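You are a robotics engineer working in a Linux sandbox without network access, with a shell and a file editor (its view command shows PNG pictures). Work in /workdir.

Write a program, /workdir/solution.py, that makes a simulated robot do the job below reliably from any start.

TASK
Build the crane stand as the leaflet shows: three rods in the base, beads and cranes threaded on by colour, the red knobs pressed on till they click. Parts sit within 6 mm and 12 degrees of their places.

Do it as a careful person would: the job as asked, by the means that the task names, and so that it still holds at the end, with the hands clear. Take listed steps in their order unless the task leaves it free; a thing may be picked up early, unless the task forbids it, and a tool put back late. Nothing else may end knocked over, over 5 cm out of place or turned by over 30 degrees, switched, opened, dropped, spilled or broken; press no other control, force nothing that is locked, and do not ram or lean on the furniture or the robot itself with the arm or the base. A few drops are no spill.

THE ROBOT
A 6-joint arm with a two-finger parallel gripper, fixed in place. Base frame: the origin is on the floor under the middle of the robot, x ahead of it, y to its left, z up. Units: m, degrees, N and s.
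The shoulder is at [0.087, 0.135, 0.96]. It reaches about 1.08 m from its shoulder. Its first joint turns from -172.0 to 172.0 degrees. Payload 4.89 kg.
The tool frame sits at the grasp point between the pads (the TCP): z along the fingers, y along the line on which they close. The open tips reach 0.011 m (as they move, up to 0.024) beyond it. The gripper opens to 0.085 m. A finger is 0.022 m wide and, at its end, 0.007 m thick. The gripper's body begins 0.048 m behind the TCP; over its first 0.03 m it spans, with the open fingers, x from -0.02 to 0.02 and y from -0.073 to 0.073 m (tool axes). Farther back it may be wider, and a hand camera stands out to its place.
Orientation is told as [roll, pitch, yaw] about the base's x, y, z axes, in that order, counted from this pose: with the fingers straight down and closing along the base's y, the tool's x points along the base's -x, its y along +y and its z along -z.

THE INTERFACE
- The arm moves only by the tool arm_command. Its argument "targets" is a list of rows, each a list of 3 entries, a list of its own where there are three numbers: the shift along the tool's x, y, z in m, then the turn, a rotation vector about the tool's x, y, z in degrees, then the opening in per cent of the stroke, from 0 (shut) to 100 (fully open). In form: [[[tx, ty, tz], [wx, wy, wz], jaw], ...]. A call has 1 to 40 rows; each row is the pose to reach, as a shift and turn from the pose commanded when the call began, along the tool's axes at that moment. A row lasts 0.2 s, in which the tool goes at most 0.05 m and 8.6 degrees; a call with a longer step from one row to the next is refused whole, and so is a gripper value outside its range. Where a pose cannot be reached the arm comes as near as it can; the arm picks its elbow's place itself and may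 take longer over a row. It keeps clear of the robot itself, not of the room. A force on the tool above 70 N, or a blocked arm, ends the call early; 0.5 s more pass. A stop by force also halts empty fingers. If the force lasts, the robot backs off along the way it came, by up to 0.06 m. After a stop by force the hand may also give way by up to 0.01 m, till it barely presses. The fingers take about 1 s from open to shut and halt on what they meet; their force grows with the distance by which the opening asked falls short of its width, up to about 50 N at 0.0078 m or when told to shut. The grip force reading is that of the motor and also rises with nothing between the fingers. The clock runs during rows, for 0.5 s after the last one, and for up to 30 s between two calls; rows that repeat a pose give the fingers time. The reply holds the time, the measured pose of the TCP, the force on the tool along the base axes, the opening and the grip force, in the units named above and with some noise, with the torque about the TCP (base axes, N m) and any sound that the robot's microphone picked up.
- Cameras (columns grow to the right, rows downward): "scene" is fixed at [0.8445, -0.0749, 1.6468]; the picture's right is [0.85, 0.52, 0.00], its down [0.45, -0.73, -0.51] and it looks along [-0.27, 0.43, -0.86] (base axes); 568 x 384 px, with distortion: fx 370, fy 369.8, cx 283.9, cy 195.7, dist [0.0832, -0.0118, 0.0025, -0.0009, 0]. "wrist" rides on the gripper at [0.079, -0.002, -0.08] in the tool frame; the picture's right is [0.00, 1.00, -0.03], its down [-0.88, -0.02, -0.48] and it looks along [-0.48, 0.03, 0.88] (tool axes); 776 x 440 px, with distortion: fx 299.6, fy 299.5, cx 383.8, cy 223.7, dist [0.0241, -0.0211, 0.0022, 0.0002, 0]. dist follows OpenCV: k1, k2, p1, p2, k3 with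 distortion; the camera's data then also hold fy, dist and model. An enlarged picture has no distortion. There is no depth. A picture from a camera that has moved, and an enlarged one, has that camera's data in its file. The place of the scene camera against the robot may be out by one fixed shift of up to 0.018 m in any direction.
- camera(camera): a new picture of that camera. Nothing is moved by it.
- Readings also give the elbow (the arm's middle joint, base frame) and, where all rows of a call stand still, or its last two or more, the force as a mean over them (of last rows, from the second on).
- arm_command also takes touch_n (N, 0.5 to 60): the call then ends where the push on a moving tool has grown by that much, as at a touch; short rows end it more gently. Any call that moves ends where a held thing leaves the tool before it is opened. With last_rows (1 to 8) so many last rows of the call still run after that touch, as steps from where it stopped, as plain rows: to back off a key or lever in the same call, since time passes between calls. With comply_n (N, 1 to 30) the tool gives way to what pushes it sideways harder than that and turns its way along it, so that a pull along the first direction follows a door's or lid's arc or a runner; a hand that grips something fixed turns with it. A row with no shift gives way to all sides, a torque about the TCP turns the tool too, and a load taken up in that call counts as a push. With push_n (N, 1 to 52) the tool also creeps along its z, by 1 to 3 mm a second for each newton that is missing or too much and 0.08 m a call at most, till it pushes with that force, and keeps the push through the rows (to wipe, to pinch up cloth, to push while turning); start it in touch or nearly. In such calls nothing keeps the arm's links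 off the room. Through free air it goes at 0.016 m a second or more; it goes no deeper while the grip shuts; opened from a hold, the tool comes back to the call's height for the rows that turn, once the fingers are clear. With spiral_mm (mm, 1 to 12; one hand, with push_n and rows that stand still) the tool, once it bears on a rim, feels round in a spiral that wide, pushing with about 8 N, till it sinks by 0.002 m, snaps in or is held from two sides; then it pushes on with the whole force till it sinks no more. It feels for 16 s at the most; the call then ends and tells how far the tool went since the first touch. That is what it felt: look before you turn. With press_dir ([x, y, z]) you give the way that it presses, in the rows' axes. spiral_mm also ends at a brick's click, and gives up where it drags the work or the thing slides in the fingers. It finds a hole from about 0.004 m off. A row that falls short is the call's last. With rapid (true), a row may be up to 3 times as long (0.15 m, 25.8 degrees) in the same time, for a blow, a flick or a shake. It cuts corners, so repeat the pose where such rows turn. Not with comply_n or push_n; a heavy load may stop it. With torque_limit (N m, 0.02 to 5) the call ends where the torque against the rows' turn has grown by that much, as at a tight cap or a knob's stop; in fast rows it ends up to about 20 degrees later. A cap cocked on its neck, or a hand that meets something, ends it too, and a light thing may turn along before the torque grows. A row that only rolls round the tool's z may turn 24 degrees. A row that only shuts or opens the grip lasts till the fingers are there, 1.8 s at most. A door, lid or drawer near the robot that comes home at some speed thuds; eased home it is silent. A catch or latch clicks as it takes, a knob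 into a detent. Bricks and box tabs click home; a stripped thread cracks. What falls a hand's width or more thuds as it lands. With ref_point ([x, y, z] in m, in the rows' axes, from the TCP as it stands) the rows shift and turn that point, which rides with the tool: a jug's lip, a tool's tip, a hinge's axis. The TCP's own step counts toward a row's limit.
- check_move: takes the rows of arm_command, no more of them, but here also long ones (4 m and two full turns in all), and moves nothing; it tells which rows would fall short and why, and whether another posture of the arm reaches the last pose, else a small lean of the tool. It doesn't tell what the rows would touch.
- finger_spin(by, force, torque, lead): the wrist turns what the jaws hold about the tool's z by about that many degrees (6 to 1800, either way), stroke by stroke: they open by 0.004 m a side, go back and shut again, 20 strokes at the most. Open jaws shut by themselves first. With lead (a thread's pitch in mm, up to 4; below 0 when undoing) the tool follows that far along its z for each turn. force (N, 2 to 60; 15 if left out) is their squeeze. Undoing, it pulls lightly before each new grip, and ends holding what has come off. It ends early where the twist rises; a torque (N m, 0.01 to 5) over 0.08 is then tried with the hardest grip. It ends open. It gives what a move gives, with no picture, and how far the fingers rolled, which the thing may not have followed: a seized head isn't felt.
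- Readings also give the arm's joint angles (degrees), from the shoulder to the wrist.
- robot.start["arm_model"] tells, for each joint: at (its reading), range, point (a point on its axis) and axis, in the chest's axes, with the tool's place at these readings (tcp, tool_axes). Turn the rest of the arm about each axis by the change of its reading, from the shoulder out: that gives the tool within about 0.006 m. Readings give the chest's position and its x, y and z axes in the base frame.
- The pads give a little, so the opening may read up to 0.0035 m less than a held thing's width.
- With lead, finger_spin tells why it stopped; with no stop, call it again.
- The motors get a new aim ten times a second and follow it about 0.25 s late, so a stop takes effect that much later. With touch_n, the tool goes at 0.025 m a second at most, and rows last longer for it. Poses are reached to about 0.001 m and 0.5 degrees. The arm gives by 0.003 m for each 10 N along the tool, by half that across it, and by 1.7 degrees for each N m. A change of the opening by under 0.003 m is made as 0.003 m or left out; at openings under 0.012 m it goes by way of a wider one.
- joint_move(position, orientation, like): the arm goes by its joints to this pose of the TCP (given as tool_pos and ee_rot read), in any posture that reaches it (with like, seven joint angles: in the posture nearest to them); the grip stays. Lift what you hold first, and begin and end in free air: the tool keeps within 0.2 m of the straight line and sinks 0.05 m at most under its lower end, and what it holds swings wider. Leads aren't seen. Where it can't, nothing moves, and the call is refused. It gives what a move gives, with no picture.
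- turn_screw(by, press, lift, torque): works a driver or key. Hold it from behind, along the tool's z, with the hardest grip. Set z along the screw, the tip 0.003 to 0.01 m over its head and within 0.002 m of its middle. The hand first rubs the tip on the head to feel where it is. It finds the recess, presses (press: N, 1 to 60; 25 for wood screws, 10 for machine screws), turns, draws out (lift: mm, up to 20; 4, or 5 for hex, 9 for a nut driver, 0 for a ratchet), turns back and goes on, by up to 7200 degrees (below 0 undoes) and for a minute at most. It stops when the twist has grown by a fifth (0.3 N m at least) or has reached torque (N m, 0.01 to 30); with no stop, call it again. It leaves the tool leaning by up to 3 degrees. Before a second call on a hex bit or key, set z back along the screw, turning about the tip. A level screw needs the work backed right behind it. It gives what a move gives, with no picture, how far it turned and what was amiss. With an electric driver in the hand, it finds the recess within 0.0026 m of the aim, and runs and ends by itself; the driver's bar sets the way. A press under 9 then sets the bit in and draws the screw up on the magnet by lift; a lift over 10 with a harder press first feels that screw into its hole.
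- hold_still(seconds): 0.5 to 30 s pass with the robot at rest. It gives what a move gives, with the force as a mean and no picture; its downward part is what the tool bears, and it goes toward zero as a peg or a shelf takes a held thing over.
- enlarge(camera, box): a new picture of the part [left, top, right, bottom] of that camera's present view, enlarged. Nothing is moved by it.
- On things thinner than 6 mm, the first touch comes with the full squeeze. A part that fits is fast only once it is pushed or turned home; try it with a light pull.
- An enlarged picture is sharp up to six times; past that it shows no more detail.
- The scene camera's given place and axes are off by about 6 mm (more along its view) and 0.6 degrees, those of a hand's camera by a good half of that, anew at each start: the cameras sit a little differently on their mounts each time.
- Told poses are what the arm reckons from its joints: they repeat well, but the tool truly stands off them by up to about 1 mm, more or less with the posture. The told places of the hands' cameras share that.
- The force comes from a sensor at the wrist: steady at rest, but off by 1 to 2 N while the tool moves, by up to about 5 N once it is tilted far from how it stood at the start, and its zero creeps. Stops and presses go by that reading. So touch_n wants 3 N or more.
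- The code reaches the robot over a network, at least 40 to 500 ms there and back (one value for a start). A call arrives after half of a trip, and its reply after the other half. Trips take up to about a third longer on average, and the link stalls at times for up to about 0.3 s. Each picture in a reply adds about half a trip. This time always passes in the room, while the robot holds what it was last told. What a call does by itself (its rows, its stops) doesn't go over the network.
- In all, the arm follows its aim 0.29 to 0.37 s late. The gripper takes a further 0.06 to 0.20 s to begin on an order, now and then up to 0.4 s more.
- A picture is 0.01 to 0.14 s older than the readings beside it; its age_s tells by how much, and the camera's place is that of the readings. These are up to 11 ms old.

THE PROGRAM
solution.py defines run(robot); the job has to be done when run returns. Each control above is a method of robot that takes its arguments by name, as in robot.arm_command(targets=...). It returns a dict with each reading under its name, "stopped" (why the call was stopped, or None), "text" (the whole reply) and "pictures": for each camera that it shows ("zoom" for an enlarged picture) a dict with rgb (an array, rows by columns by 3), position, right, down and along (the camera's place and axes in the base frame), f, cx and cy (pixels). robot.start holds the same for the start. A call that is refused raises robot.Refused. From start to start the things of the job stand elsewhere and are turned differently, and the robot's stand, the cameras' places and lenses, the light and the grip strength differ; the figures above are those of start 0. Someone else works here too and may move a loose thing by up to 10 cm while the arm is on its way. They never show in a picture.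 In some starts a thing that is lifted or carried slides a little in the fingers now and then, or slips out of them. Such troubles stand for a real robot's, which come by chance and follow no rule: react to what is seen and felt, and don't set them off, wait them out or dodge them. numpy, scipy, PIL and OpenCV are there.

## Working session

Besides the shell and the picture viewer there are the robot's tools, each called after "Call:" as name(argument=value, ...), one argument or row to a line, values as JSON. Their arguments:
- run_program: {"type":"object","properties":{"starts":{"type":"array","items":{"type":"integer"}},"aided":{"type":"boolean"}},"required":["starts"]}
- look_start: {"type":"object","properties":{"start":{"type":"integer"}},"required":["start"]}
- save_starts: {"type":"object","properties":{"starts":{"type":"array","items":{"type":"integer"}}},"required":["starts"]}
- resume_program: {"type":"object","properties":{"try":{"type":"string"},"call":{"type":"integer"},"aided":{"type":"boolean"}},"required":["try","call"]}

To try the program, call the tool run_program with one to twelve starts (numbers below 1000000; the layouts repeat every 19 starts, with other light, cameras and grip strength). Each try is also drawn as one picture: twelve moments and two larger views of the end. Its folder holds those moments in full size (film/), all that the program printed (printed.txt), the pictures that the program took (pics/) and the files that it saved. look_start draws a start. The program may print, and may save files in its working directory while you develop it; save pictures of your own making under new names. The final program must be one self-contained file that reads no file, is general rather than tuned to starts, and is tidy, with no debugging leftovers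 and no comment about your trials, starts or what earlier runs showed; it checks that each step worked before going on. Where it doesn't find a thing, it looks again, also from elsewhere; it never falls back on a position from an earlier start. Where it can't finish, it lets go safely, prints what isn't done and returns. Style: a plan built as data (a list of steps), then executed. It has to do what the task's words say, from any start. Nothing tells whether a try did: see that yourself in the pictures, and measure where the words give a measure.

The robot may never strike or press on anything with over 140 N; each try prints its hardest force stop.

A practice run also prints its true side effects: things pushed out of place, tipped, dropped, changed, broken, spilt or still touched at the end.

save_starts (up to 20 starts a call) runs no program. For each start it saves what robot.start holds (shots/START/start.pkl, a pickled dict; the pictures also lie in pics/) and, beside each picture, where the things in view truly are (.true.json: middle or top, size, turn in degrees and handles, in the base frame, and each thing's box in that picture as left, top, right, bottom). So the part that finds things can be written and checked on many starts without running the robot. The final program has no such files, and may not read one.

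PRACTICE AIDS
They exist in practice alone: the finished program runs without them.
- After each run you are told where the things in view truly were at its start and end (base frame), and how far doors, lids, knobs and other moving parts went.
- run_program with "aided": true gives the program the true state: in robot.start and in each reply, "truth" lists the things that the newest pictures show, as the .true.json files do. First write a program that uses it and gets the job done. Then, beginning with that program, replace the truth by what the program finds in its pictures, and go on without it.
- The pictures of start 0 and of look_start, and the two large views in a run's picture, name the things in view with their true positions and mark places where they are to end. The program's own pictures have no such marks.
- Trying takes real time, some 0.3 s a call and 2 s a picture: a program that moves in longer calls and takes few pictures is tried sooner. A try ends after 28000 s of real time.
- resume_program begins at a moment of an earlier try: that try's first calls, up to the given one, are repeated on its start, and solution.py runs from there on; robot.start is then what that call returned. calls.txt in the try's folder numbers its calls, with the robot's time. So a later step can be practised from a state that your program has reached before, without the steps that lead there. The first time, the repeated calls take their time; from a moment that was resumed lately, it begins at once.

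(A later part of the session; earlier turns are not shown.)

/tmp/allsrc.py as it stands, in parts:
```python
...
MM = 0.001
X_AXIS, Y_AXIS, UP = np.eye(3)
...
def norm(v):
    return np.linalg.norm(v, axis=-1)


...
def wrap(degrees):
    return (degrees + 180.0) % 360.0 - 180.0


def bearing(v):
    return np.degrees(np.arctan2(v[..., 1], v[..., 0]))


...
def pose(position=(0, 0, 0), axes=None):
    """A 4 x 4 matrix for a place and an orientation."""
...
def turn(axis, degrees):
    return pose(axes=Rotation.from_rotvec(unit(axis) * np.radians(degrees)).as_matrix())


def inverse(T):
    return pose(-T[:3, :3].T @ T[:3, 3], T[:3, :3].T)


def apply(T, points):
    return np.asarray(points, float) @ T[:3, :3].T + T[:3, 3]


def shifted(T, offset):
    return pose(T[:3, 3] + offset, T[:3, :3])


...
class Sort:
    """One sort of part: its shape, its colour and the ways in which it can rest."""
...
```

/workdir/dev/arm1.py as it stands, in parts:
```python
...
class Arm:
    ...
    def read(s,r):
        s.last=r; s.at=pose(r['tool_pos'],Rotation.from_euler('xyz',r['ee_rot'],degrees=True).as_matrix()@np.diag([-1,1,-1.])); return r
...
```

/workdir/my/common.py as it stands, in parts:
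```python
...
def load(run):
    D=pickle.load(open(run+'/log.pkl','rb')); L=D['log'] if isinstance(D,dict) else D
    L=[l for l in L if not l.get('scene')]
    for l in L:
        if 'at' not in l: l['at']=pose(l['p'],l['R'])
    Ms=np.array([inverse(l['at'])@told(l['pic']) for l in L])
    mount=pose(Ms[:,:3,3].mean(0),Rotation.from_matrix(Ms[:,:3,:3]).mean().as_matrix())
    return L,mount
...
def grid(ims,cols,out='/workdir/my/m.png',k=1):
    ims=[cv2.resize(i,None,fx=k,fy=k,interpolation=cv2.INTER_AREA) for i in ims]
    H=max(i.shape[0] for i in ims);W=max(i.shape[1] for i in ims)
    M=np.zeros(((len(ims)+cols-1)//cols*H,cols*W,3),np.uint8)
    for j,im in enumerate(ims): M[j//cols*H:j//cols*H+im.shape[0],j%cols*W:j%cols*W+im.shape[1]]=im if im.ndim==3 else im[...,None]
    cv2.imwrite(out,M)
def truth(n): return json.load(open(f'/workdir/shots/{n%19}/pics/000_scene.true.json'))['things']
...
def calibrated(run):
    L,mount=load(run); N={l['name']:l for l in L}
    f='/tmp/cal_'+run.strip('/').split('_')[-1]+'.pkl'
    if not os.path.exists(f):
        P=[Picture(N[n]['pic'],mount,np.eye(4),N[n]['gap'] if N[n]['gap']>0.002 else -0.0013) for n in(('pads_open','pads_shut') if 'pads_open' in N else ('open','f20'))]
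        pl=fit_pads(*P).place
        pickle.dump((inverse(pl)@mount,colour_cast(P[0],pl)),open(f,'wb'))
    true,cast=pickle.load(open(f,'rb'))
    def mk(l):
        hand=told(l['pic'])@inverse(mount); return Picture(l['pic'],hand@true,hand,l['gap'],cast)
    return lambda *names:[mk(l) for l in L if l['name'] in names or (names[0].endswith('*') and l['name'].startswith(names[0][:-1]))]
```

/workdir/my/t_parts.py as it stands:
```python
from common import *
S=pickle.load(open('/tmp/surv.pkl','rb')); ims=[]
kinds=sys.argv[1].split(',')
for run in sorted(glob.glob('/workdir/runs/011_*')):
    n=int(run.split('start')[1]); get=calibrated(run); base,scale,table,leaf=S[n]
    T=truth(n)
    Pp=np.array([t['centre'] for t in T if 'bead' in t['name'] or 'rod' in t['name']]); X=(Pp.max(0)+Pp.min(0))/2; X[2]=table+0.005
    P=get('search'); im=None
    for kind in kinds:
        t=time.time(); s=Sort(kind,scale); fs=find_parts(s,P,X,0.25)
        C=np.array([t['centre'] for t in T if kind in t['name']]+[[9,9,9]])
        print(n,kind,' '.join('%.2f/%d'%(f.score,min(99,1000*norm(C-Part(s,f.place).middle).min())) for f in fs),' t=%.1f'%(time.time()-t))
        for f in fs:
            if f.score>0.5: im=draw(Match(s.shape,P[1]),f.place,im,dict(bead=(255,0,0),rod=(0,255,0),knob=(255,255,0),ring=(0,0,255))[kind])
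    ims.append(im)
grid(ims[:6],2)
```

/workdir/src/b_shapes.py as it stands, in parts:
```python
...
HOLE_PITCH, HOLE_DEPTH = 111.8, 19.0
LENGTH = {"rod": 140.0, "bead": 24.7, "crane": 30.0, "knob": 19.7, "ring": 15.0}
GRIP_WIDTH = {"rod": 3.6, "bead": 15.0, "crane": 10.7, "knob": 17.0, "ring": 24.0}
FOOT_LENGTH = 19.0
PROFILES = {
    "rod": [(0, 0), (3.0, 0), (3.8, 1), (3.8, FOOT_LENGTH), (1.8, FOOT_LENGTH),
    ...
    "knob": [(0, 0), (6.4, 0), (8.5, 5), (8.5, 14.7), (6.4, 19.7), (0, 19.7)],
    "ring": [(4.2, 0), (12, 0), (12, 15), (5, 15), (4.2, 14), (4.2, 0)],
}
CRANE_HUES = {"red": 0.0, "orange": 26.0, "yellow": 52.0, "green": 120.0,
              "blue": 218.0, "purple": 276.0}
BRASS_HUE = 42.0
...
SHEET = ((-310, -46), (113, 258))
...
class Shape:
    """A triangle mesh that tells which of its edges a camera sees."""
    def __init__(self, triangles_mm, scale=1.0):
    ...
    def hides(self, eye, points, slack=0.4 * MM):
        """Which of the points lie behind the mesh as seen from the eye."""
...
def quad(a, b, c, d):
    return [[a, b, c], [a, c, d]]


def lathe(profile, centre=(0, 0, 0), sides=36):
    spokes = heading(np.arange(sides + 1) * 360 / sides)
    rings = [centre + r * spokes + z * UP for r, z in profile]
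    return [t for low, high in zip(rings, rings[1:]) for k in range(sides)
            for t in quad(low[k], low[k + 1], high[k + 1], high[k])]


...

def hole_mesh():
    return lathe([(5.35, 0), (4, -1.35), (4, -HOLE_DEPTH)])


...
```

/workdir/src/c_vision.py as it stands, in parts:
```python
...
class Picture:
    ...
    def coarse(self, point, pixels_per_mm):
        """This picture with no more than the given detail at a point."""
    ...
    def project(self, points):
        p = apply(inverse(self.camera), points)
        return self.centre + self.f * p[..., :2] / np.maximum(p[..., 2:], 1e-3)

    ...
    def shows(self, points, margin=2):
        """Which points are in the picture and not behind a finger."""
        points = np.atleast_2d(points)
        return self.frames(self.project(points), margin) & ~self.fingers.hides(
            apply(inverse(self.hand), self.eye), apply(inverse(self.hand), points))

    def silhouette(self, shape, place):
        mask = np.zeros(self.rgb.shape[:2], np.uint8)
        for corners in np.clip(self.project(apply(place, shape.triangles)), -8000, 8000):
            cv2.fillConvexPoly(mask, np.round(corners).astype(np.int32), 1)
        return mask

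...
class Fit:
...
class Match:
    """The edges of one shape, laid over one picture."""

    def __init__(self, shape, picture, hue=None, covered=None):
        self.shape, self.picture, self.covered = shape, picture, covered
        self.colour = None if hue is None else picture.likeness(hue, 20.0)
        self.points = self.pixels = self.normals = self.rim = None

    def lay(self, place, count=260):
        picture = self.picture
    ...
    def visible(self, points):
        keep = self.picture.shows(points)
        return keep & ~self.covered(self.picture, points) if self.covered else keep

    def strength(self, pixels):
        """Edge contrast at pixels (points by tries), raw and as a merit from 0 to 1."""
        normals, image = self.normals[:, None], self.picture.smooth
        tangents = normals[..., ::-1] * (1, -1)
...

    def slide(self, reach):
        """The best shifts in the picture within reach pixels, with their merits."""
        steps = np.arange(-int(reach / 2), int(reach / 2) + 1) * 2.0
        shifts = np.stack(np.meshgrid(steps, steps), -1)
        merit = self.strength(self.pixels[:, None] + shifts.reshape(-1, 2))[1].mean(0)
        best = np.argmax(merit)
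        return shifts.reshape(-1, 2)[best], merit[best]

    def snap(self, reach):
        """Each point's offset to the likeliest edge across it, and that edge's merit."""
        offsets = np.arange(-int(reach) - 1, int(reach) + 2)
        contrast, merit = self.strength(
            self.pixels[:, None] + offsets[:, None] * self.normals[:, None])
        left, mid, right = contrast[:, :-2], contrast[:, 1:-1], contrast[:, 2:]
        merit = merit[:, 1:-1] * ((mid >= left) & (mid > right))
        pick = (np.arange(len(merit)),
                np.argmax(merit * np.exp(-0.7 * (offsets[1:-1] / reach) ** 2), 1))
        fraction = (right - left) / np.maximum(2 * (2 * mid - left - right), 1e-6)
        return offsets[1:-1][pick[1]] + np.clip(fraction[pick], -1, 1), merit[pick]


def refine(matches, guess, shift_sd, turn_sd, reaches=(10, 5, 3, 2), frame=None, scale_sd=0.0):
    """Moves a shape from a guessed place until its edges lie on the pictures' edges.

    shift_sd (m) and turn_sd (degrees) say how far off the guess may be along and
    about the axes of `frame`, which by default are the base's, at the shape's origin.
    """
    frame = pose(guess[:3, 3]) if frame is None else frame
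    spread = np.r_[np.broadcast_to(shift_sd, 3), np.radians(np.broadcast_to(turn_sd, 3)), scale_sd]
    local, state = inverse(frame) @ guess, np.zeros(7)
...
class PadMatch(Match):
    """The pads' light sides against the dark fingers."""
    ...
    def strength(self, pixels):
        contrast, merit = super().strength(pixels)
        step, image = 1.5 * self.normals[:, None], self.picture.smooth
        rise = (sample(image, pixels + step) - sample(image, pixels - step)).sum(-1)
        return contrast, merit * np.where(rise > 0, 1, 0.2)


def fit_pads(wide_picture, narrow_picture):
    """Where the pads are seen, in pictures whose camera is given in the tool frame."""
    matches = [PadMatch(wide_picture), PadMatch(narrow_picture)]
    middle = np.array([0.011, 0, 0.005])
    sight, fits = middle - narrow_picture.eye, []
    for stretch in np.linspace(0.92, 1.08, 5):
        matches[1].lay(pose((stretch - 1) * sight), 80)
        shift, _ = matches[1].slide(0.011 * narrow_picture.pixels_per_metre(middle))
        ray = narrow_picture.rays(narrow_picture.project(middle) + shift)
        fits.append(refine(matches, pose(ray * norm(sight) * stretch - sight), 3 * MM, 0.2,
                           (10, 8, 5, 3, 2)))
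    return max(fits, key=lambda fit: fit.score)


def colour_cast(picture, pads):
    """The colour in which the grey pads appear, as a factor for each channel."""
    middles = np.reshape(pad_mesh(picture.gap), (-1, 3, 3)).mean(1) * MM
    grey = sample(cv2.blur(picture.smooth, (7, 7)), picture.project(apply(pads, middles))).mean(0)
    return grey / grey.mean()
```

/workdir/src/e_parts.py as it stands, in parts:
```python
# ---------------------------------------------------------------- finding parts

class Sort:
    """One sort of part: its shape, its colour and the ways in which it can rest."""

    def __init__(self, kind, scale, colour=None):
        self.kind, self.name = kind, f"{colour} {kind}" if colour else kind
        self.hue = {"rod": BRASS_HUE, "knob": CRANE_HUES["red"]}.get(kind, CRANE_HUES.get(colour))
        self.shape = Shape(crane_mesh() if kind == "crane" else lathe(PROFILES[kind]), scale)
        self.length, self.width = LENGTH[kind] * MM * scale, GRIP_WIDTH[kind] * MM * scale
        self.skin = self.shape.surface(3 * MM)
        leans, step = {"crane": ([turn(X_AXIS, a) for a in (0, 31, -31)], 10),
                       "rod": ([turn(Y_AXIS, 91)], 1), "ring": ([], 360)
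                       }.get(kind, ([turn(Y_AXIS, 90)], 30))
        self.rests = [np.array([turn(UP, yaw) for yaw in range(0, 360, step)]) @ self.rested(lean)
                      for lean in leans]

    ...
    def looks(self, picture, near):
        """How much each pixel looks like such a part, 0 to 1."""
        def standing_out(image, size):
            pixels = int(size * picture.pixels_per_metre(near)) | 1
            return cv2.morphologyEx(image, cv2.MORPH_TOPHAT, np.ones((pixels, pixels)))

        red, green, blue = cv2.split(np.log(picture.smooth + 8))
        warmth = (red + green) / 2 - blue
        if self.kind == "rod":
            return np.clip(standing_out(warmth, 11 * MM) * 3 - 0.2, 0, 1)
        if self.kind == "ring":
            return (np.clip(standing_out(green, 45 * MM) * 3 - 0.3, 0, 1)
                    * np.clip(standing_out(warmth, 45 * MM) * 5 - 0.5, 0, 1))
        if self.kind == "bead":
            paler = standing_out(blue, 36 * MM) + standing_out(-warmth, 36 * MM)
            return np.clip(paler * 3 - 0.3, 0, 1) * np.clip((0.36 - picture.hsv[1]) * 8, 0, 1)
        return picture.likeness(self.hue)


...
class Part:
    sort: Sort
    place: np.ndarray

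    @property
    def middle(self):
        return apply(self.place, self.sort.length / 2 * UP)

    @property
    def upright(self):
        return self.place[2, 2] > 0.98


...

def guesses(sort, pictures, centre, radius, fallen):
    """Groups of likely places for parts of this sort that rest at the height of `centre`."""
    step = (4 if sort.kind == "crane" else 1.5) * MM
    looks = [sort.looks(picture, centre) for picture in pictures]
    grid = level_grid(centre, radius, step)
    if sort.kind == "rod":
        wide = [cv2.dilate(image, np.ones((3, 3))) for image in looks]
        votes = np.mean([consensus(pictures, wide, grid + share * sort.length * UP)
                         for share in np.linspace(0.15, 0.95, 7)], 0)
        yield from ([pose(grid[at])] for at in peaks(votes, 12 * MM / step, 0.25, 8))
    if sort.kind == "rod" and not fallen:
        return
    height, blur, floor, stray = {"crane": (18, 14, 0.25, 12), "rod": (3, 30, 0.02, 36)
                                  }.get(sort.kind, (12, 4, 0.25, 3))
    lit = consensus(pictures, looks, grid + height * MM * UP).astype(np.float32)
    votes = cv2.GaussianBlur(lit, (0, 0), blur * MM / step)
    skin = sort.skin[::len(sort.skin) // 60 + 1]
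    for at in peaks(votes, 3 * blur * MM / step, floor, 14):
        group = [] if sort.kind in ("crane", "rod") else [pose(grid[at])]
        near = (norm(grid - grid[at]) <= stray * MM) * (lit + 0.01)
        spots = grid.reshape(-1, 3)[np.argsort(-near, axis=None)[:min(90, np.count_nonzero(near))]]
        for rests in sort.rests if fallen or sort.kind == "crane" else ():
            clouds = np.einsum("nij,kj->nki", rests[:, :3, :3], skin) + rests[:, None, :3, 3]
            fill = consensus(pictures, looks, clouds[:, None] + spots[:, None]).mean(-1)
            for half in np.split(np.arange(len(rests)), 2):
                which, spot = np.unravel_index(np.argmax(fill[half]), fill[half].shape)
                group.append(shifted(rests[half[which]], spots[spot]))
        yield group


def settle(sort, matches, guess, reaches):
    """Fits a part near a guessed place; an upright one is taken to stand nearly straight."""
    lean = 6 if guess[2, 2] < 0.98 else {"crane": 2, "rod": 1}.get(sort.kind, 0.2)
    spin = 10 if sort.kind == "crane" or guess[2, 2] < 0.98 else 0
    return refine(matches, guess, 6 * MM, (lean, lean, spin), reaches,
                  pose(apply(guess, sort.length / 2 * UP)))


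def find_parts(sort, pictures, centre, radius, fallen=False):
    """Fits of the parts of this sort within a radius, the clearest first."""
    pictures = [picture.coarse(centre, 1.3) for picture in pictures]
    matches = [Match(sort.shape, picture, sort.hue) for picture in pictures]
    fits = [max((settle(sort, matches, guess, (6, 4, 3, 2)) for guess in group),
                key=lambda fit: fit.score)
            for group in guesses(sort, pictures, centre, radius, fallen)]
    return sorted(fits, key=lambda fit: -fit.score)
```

View /workdir/my/m.png

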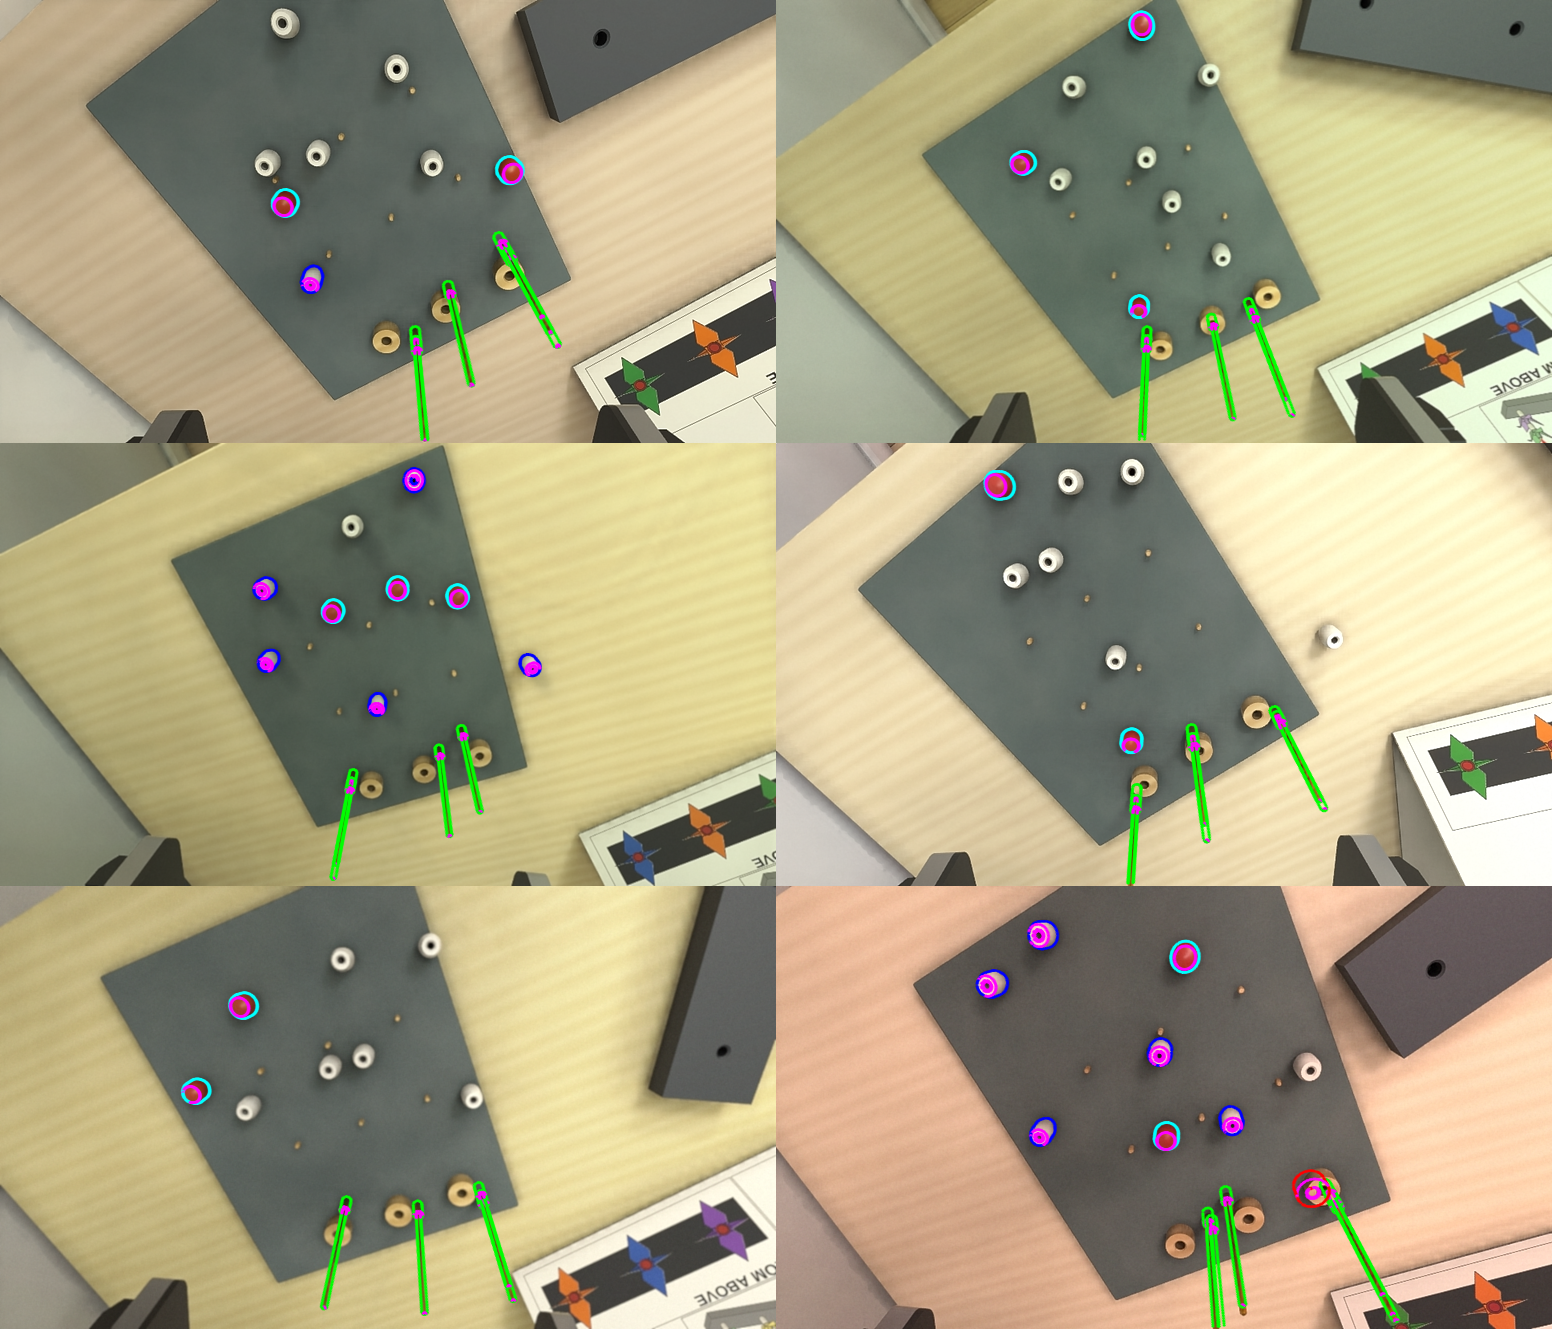

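```bash
cd /workdir/my && cat > t3.py <<'E'
from common import *
for n in range(19):
    s=pickle.load(open(f'/workdir/shots/{n}/start.pkl','rb'))
    T=truth(n); hub=np.array(s['arm_model']['point'][0])+s['chest position']
    r=lambda k:[norm((np.array(t['centre'])-hub)[:2]) for t in T if k in t['name']]
    b=[t for t in T if 'base' in t['name']][0]
    print(n,np.array(s['tool_pos']),np.array(s['ee_rot']).round(),b['foot_top_z'][0],'max r',np.array([max(r(k)) for k in('base','small','bead','rod')]),round(wrap(2*(b['yaw']-bearing(np.array(b['centre'])-hub)+90))/2))
print({k:np.array(v).round(3).tolist() if not isinstance(v,str) else v for k,v in s['arm_model'].items()}); print(s.keys())
L,m=load('/workdir/runs/005_start14'); print([l['name'] for l in L])
L4,m=load('/workdir/runs/004_start14'); print([l['name'] for l in L4])
grid([l['pic']['rgb'][:,:,::-1] for l in L],3,k=0.66)
E
python t3.py
```

```text
0 [0.61 0.03 1.06] [ 0.  0. -0.] 0.74 max r [0.67 0.87 0.85 0.9 ] 5
1 [0.21 0.56 1.  ] [0. 0. 0.] 0.734 max r [0.63 0.81 0.74 0.83] 2
2 [0.23 0.53 1.  ] [0. 0. 0.] 0.749 max r [0.68 0.81 0.78 0.91] -65
3 [0.17 0.49 1.05] [0. 0. 0.] 0.735 max r [0.73 0.87 0.84 0.95] 6
4 [0.08 0.58 1.09] [0. 0. 0.] 0.75 max r [0.67 0.78 0.83 0.91] 70
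5 [0.36 0.45 1.01] [0. 0. 0.] 0.731 max r [0.64 0.83 0.88 0.88] -26
6 [0.53 0.2  1.1 ] [ 0.  0. -0.] 0.747 max r [0.74 0.98 0.92 0.98] 26
7 [0.29 0.37 1.06] [0. 0. 0.] 0.735 max r [0.58 0.84 0.83 0.86] -82
8 [0.51 0.23 1.  ] [ 0.  0. -0.] 0.744 max r [0.7  0.85 0.83 0.89] 9
9 [0.37 0.51 1.03] [-0.  0.  0.] 0.731 max r [0.72 0.87 0.88 0.96] 66
10 [0.33 0.32 1.04] [0. 0. 0.] 0.734 max r [0.76 0.92 0.87 0.96] -27
11 [0.62 0.1  0.99] [0. 0. 0.] 0.734 max r [0.77 0.98 0.94 0.94] 75
12 [0.53 0.22 1.01] [0. 0. 0.] 0.747 max r [0.68 0.94 0.81 0.89] -34
13 [0.62 0.13 1.08] [ 0. -0.  0.] 0.743 max r [0.61 0.74 0.78 0.82] 79
14 [ 0.56 -0.01  1.05] [-0.  0.  0.] 0.748 max r [0.7  0.94 0.92 0.95] -14
15 [0.53 0.17 1.06] [ 0.  0. -0.] 0.734 max r [0.68 0.9  0.84 0.9 ] -83
16 [0.56 0.05 1.05] [0. 0. 0.] 0.735 max r [0.75 0.98 0.88 0.96] -86
17 [0.56 0.06 1.02] [0. 0. 0.] 0.734 max r [0.68 0.84 0.81 0.85] 27
18 [0.56 0.06 1.08] [ 0. -0.  0.] 0.741 max r [0.78 0.91 0.84 0.97] -34Traceback (most recent call last):
  File "/workdir/my/t3.py", line 8, in <module>
    print({k:np.array(v).round(3).tolist() if not isinstance(v,str) else v for k,v in s['arm_model'].items()}); print(s.keys())
             ~~~~~~~~~~~~~~~~~^^^
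numpy._core._exceptions._UFuncOutputCastingError: Cannot cast ufunc 'multiply' output from dtype('float64') to dtype('bool') with casting rule 'same_kind'
```

View /workdir/my/m.png

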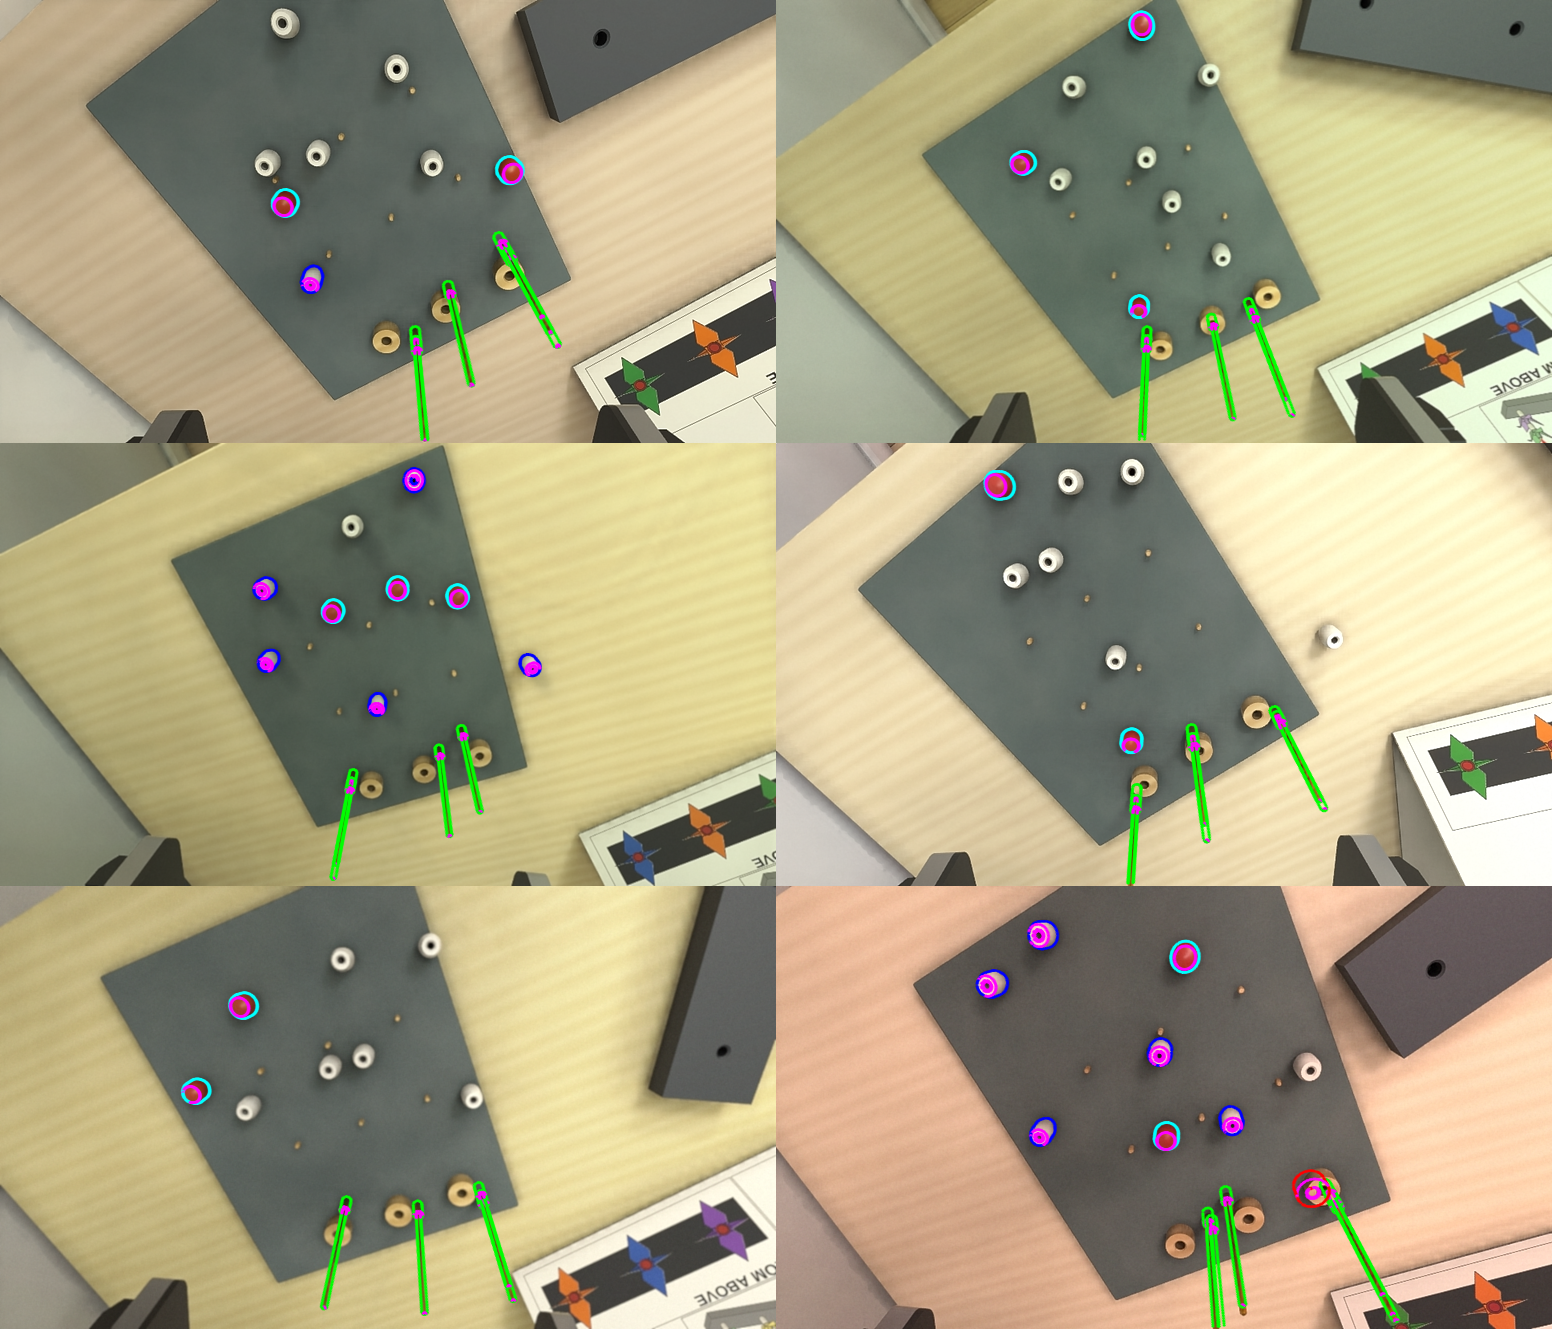

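```bash
cd /workdir/my && cat > t3.py <<'E'
from common import *
s=pickle.load(open(f'/workdir/shots/0/start.pkl','rb'))
print(s['arm_model']); print(s.keys())
print([[t['yaw'] for t in truth(n) if 'base' in t['name']][0] for n in range(19)])
L,m=load('/workdir/runs/005_start14'); print([l['name'] for l in L])
L4,m=load('/workdir/runs/004_start14'); print([l['name'] for l in L4])
grid([l['pic']['rgb'][:,:,::-1] for l in L],3,k=0.6)
E
python t3.py
```

```text
{'at': [-11.29, 6.34, 0.0, 95.17, 101.53, 89.95, -11.24], 'range': [[-170.0, 170.0], [-95.0, 112.0], [0.0, 0.0], [2.0, 164.0], [-66.0, 273.0], [-170.0, 170.0], [-175.0, 175.0]], 'point': [[0.06, 0.0, 0.0], [0.087, 0.1353, 0.0], [0.087, 0.1353, 0.0], [0.1074, -0.0023, 0.4224], [0.4841, -0.0775, 0.3441], [0.509, 0.047, 0.3441], [0.6071, 0.0275, 0.2442]], 'axis': [[0.0, 0.0, 1.0], [0.1958, 0.9806, 0.0], [0.0, 0.0, 0.0], [0.1958, 0.9806, 0.0], [-0.1958, -0.9806, 0.0], [-0.9806, 0.1958, -0.0003], [0.0004, 0.0008, -1.0]], 'slides': [False, False, False, False, False, False, False], 'tcp': [0.6071, 0.0276, 0.1021], 'tool_axes': [[-1.0, 0.001, -0.0004], [0.001, 1.0, 0.0008], [0.0004, 0.0008, -1.0]]}
dict_keys(['stopped', 'text', 'clock', 'tool_pos', 'ee_rot', 'force', 'moment', 'finger_gap', 'grip_force', 'joint angles', 'elbow', 'chest position', 'chest axes', 'pictures', 'arm_model'])
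[-49.0, 129.0, 63.0, -41.0, 54.0, -74.0, -23.0, -135.0, -39.0, -169.0, -76.0, -152.0, -85.0, 23.0, 107.0, -140.0, 49.0, -20.0, -88.0]
['rod_0', 'rod_1', 'rodhover', 'rodwide', 'rodset', 'bead_0', 'bead_1', 'bead_h', 'crane_0', 'crane_1', 'crane_h', 'bead2_0', 'bead2_1', 'bead2_h', 'crane2_0', 'crane2_1', 'crane2_h', 'knob_0', 'knob_1', 'knob_h']
['bead25', 'bead60', 'wide', 'bead90', 'tip', 'foot', 'ring', 'hole45', 'hole90', 'base']
```

View /workdir/my/m.png

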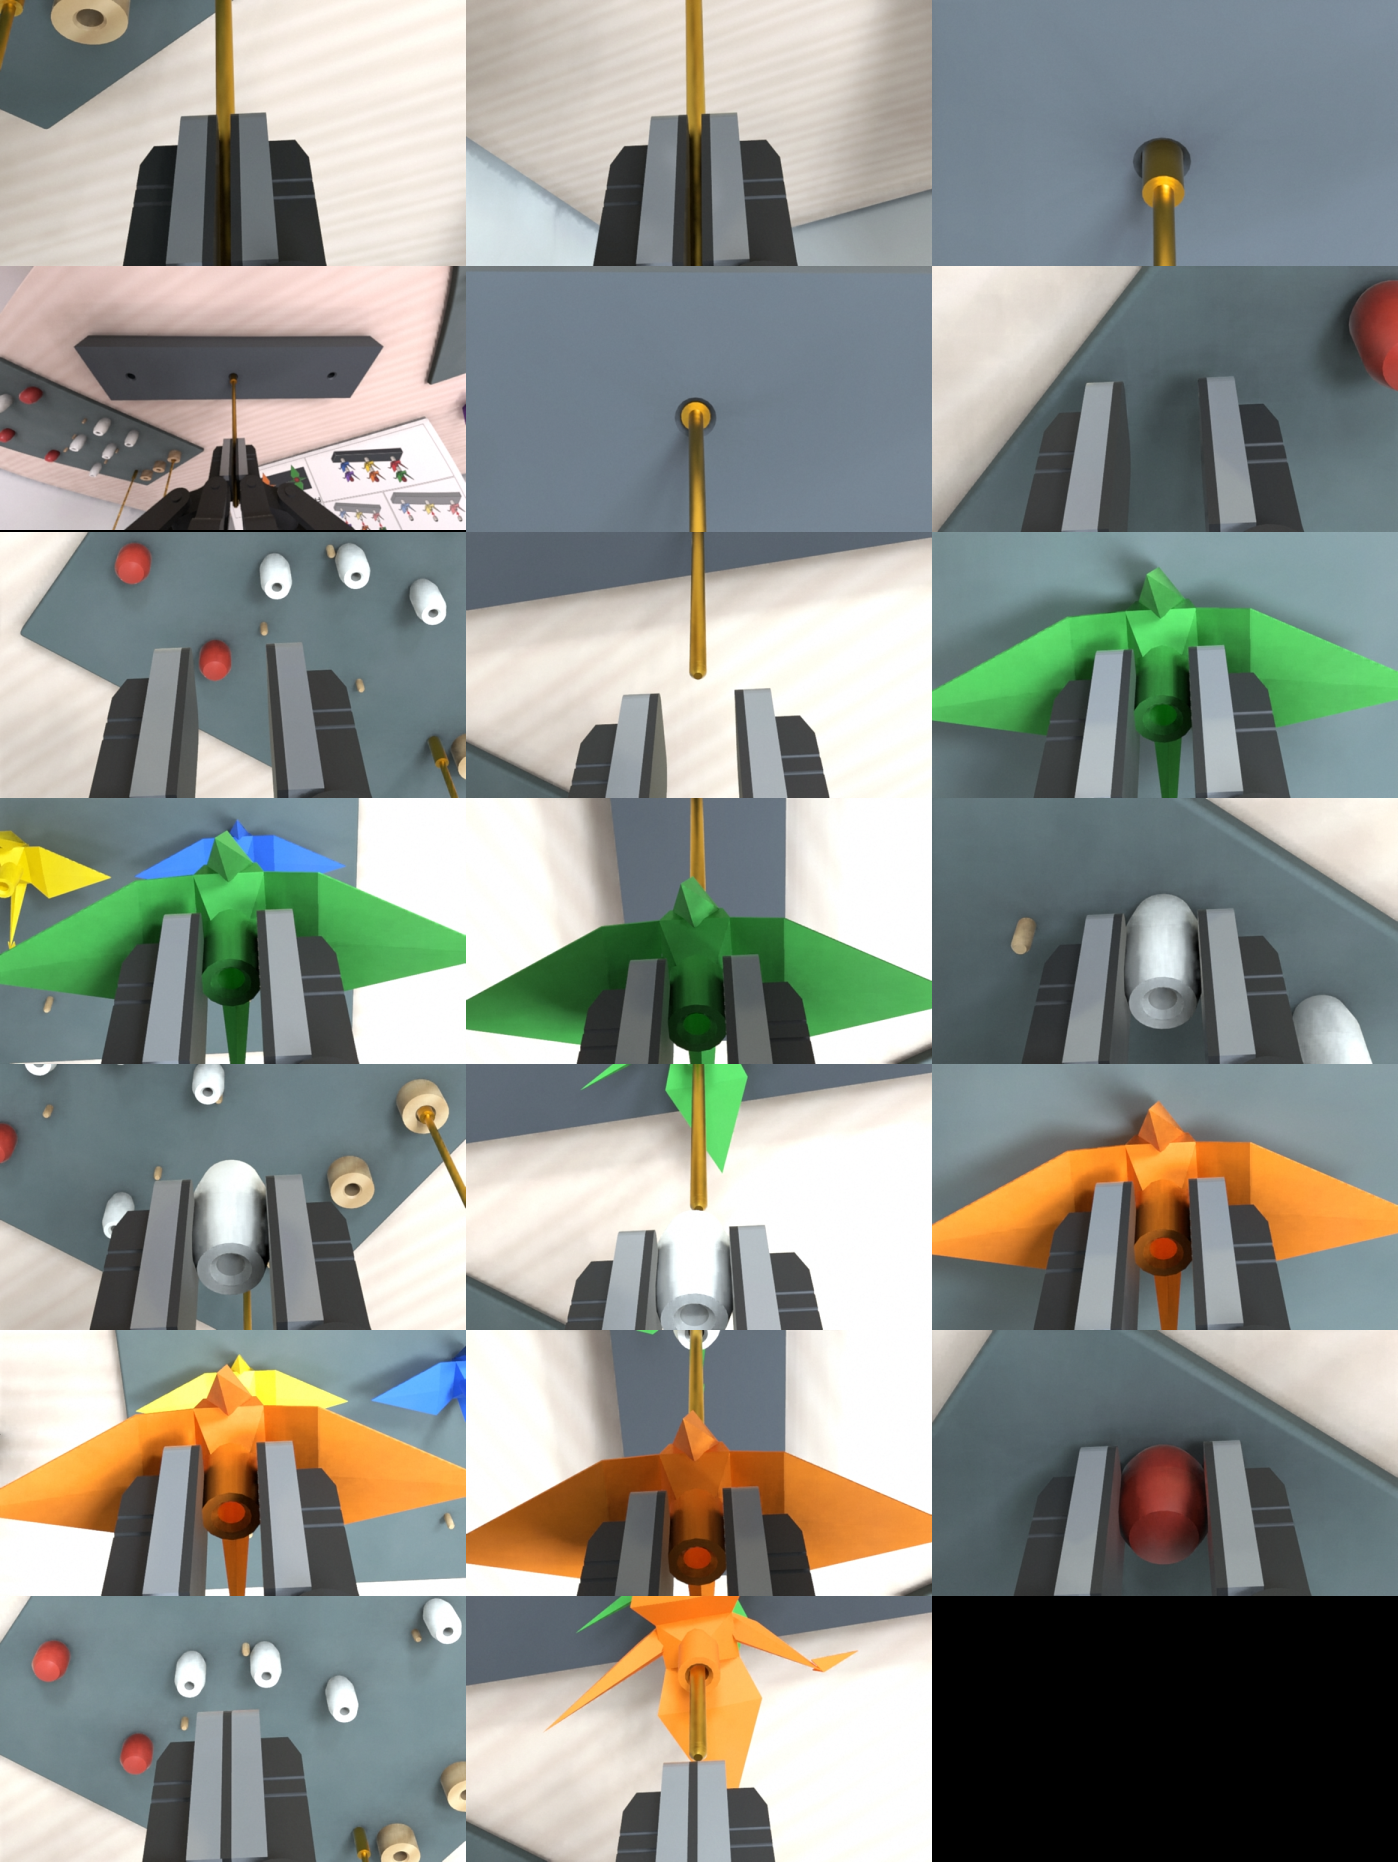

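```bash
cd /workdir && python - <<'E'
s=open('/workdir/src/c_vision.py').read()
a=s.index('    def slide('); b=s.index('    def snap(')
s=s[:a]+s[b:]
s=s.replace('''def refine(matches''','''def scan(matches, guess, reach, step):
    """The guess, shifted within a box (half sizes in m) to where most of its edges are seen."""
    ticks = [np.arange(-round(r / step), round(r / step) + 1) * step for r in np.broadcast_to(reach, 3)]
    offsets = np.stack(np.meshgrid(*ticks), -1).reshape(-1, 3)
    merit = -norm(offsets)
    for match in matches:
        match.lay(guess, 70)
        if len(match.points):
            points = apply(guess, match.points)[:, None] + offsets
            merit = merit + match.strength(match.picture.project(points))[1].sum(0)
    return shifted(guess, offsets[np.argmax(merit)])


def refine(matches''')
a=s.index('def fit_pads('); b=s.index('def colour_cast(')
s=s[:a]+'''def fit_pads(pictures):
    """Where the pads are seen, in pictures whose camera is given in the tool frame."""
    rough = [PadMatch(picture.coarse(np.zeros(3), 1.3)) for picture in pictures]
    guess = refine(rough, scan(rough, pose(), 13 * MM, MM), 3 * MM, 0, (3, 2)).place
    return refine([PadMatch(picture) for picture in pictures], guess, 3 * MM, 0.15, (6, 4, 3, 2))


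'''+s[b:]
s=s.replace('''    def __init__(self, shape, picture, hue=None, covered=None):
        self.shape, self.picture, self.covered = shape, picture, covered''','''    def __init__(self, shape, picture, hue=None, others=()):
        self.shape, self.picture, self.others = shape, picture, others''')
s=s.replace('''        keep = self.picture.shows(points)
        return keep & ~self.covered(self.picture, points) if self.covered else keep
''','''        keep = self.picture.shows(points)
        for shape, place in self.others:
            local = inverse(place)
            keep &= ~shape.hides(apply(local, self.picture.eye), apply(local, points))
        return keep
''')
s=s.replace('"""The edges of one shape, laid over one picture."""','"""The edges of one shape, laid over one picture; others are (shape, place) in its way."""')
open('/workdir/src/c_vision.py','w').write(s)

s=open('/workdir/src/b_shapes.py').read()
s=s.replace('"knob": 19.7, "ring": 15.0}','"knob": 19.7, "ring": 15.0, "peg": 8.0}').replace('"ring": 24.0}','"ring": 24.0, "peg": 4.0}')
s=s.replace('''(4.2, 14), (4.2, 0)],
''','''(4.2, 14), (4.2, 0)],
    "peg": [(0, 0), (2, 0), (2, 7.4), (1.4, 8), (0, 8)],
''')
s=s.replace("FOOT_LENGTH = 19.0\n","FOOT_LENGTH, MAT_THICKNESS = 19.0, 7.5\nKNOB_SET_DEPTH, KNOB_HOME_DEPTH = 7.5, 9.5\n")
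s=s.replace('''def hole_mesh():''','''def rod_end_mesh(length):
    """The upper end of a rod, with the origin at its tip."""
    return lathe([(1.8, -length), (1.8, -1.8), (0.9, 0), (0, 0)], sides=16)


def sheet_mesh():
    (left, bottom), (right, top) = SHEET
    return quad((left, bottom, 0), (right, bottom, 0), (right, top, 0), (left, top, 0))


def hole_mesh():''')
open('/workdir/src/b_shapes.py','w').write(s)

s=open('/workdir/src/e_parts.py').read()
s=s.replace('''"rod": ([turn(Y_AXIS, 91)], 1), "ring": ([], 360)
''','''"rod": ([turn(Y_AXIS, 91)], 1), "ring": ([], 360), "peg": ([], 360)
''')
s=s.replace('''        if self.kind == "ring":
            return (np.clip(standing_out(green, 45 * MM) * 3 - 0.3, 0, 1)
                    * np.clip(standing_out(warmth, 45 * MM) * 5 - 0.5, 0, 1))''','''        if self.kind in ("ring", "peg"):
            return (np.clip(standing_out(red, 2 * self.width) * 3 - 0.3, 0, 1)
                    * np.clip(standing_out(warmth, 2 * self.width) * 5 - 0.3, 0, 1))''')
s=s.replace("def guesses(sort, pictures, centre, radius, fallen):","def guesses(sort, pictures, looks, centre, radius, fallen):")
s=s.replace("    looks = [sort.looks(picture, centre) for picture in pictures]\n    grid","    grid")
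s=s.replace('''"rod": (3, 30, 0.02, 36)
''','''"rod": (3, 30, 0.02, 36),
                                  "peg": (6, 1.5, 0.2, 0)''').replace("0.2, 0)                                  }","0.2, 0)}")
s=s[:s.index('def settle(')]+'''def settle(sort, matches, guess, reaches):
    """Fits a part near a guessed place; an upright one is taken to stand nearly straight."""
    shift_sd, turn_sd = 6 * MM, (6, 6, 10)
    if Part(sort, guess).upright:
        shift_sd, turn_sd = {"crane": (6 * MM, (2, 2, 10)), "rod": ((6 * MM, 6 * MM, 0), (1, 1, 0))
                             }.get(sort.kind, (6 * MM, (0.1, 0.1, 0)))
    return refine(matches, guess, shift_sd, turn_sd, reaches, pose(Part(sort, guess).middle))


def find_parts(sort, pictures, centre, radius, others=(), fallen=False):
    """Fits of the parts of this sort within a radius, the clearest first."""
    pictures = [picture.coarse(centre, 1.3) for picture in pictures]
    matches = [Match(sort.shape, picture, sort.hue, others) for picture in pictures]
    looks = [sort.looks(picture, centre) for picture in pictures]
    for (image, picture), other in itertools.product(zip(looks, pictures), others):
        image[picture.silhouette(*other) > 0] = 0
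    fits = [max((settle(sort, matches, guess, (6, 4, 3, 2)) for guess in group),
                key=lambda fit: fit.score)
            for group in guesses(sort, pictures, looks, centre, radius, fallen)]
    distinct = []
    for fit in sorted(fits, key=lambda fit: -fit.score):
        if fit.score > GOOD_FIT and not any(overlap(Part(sort, fit.place), Part(sort, other.place))
                                            for other in distinct):
            distinct.append(fit)
    return distinct


def overlap(a, b):
    """Whether two sightings are too close together to be two parts."""
    along, across = np.split(np.abs(apply(inverse(a.place), b.middle) - a.sort.length / 2 * UP)[::-1], [1])
    return along[0] < 0.8 * a.sort.length and norm(across) < max(0.8 * a.sort.width, 9 * MM)


def measure_part(part, pictures, others=()):
    """The exact fit of a part that is expected in these close pictures, or None."""
    sort, foot = part.sort, np.r_[part.middle[:2], part.lowest]
    fits = [fit for fit in find_parts(sort, pictures, foot, 0.03, others, not part.upright)
            if norm(Part(sort, fit.place).middle - part.middle) < 0.016]
    if not fits:
        return None
    fit = fits[0]
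    sharp = [picture.coarse(part.middle, 3.5) for picture in pictures]
    fit = settle(sort, [Match(sort.shape, p, sort.hue, others) for p in sharp], fit.place, (5, 3, 2, 2))
    if sort.kind == "rod" and part.upright:
        to_tip = pose(sort.length * UP)
        tip = measure_tip(fit.place @ to_tip, 14, pictures, (2 * MM, 2 * MM, 12 * MM))
        fit = Fit(tip.place @ inverse(to_tip), tip.score)
    return fit if fit.score > FAIR_FIT else None


def measure_tip(guess, length_mm, pictures, reach):
    """The fit of a rod's upper end."""
    return measure_shape(Shape(rod_end_mesh(length_mm)), BRASS_HUE, guess, pictures, reach)


def measure_shape(shape, hue, guess, pictures, reach):
    """The fit of a shape whose place is known within a box, and its orientation nearly."""
    rough, sharp = ([Match(shape, picture.coarse(guess[:3, 3], detail), hue) for picture in pictures]
                    for detail in (1.6, 4))
    return refine(sharp, scan(rough, guess, reach, 0.7 * MM), np.minimum(reach, 2 * MM) / 2,
                  (0.5, 0.5, 0), (4, 3, 2))


'''
s=s.replace('''    @property
    def upright(self):''','''    @property
    def lowest(self):
        return apply(self.place, self.sort.shape.vertices)[:, 2].min()

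    @property
    def upright(self):''')
s=s.replace('''finding parts

''','''finding parts

GOOD_FIT, FAIR_FIT = 0.55, 0.4


''')
open('/workdir/src/e_parts.py','w').write(s)
s=open('/workdir/my/common.py').read()
s=s.replace("fit_pads(*P)","fit_pads(P)")
open('/workdir/my/common.py','w').write(s)
E
rm -f /tmp/cal_*; cd my; python t_base.py | grep '^[0-9]'; sed -i 's/find_parts(s,P,X,0.25)/find_parts(s,P,X,0.25,[(Shape(sheet_mesh()),leaf)])/; s/ring=(0,0,255)/ring=(0,0,255),peg=(0,255,255)/' t_parts.py; python t_parts.py bead,rod,ring,peg
```

```text
0 0.99 1.0488 1.053 [-0.82 -1.73 -0.78] 0.0 1.3 [1.07 1.02 0.91]
12 0.85 1.0413 1.05 [-2.16  0.46  1.62] 0.3 1.3 [1.06 1.05 0.89]
16 0.91 0.9752 0.983 [-3.78 -2.    1.27] 0.2 1.3 [1.06 1.05 0.89]
2 0.92 0.98 0.983 [-0.28 -0.94 -0.56] -0.5 1.2 [1.07 1.01 0.92]
4 0.87 1.0276 1.027 [ 0.42 -0.09 -3.17] 0.7 1.3 [1.07 1.01 0.92]
6 0.96 1.046 1.047 [ 2.42  3.49 -5.74] 0.2 1.3 [1.16 0.96 0.88]
7 0.92 1.0121 1.017 [-0.68 -0.7   1.18] 0.2 1.2 [1.03 1.03 0.94]
9 0.93 1.026 1.027 [-2.02 -0.22 -0.85] 0.3 1.2 [1.12 0.99 0.89]
0 bead 0.94/1 0.91/1 0.90/1 0.89/1 0.83/1 0.83/1  t=0.4
0 rod 0.91/4 0.87/4 0.85/4  t=0.4
0 ring   t=0.4
0 peg 0.91/99 0.91/99 0.89/99 0.89/99 0.83/99 0.80/99  t=0.2
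12 bead 0.91/1 0.89/1 0.88/1 0.88/1  t=0.4
12 rod 0.90/2 0.88/3 0.82/2  t=0.4
12 ring 0.87/99  t=0.4
12 peg 0.92/99 0.90/99 0.88/99 0.87/99 0.85/99 0.84/99  t=0.2
16 bead 0.90/1 0.90/1 0.88/1 0.85/2 0.75/1  t=0.4
16 rod 0.84/1 0.83/1 0.81/1  t=0.4
16 ring   t=0.4
16 peg 0.93/99 0.93/99 0.91/99 0.90/99 0.89/99 0.83/99  t=0.2
2 bead 0.89/0 0.89/0 0.87/1 0.87/0  t=0.4
2 rod 0.87/3 0.86/3 0.85/3  t=0.4
2 ring   t=0.4
2 peg 0.96/99 0.91/99 0.89/99 0.88/99 0.85/99 0.83/99  t=0.2
4 bead 0.86/2 0.84/1 0.83/2  t=0.4
4 rod 0.75/6 0.73/6 0.72/6  t=0.3
4 ring   t=0.4
4 peg 0.95/99 0.89/99 0.87/99 0.86/99 0.86/99 0.85/99  t=0.2
6 bead 0.92/1 0.88/0 0.87/0 0.87/1 0.87/0 0.81/1  t=0.4
6 rod 0.76/8 0.71/8 0.70/8  t=0.4
6 ring   t=0.4
6 peg 0.85/99 0.81/99 0.55/99  t=0.2
7 bead 0.92/0 0.91/1 0.91/0  t=0.4
7 rod 0.93/2 0.88/2 0.87/2  t=0.4
7 ring   t=0.4
7 peg 0.94/99 0.92/99 0.91/99 0.91/99 0.86/99 0.84/99  t=0.2
9 bead 0.92/0 0.92/0 0.92/0 0.88/1 0.87/1  t=0.5
9 rod 0.85/4 0.82/4 0.79/4  t=0.4
9 ring   t=0.4
9 peg 0.93/99 0.88/99 0.88/99 0.87/99 0.86/99  t=0.2
```

```bash
cd /workdir/my && cat > t3.py <<'E'
from common import *
S=pickle.load(open('/tmp/surv.pkl','rb')); ims=[]
for n in (4,7):
    get=calibrated(f'/workdir/runs/011_start{n}'); base,scale,table,leaf=S[n]; P=get('search')
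    Pp=np.array([t['centre'] for t in truth(n) if 'bead' in t['name'] or 'rod' in t['name']]); X=(Pp.max(0)+Pp.min(0))/2; X[2]=table+0.005
    ims+=[p.rgb[:,:,::-1] for p in P]
    ims+=[(np.dstack([Sort('bead',1).looks(p,X),p.silhouette(Shape(sheet_mesh()),leaf)*0.3,Sort('ring',1).looks(p,X)])*255).astype(np.uint8) for p in P]
grid(ims,3,k=0.5)
E
python t3.py
```

```text
(no output)
```

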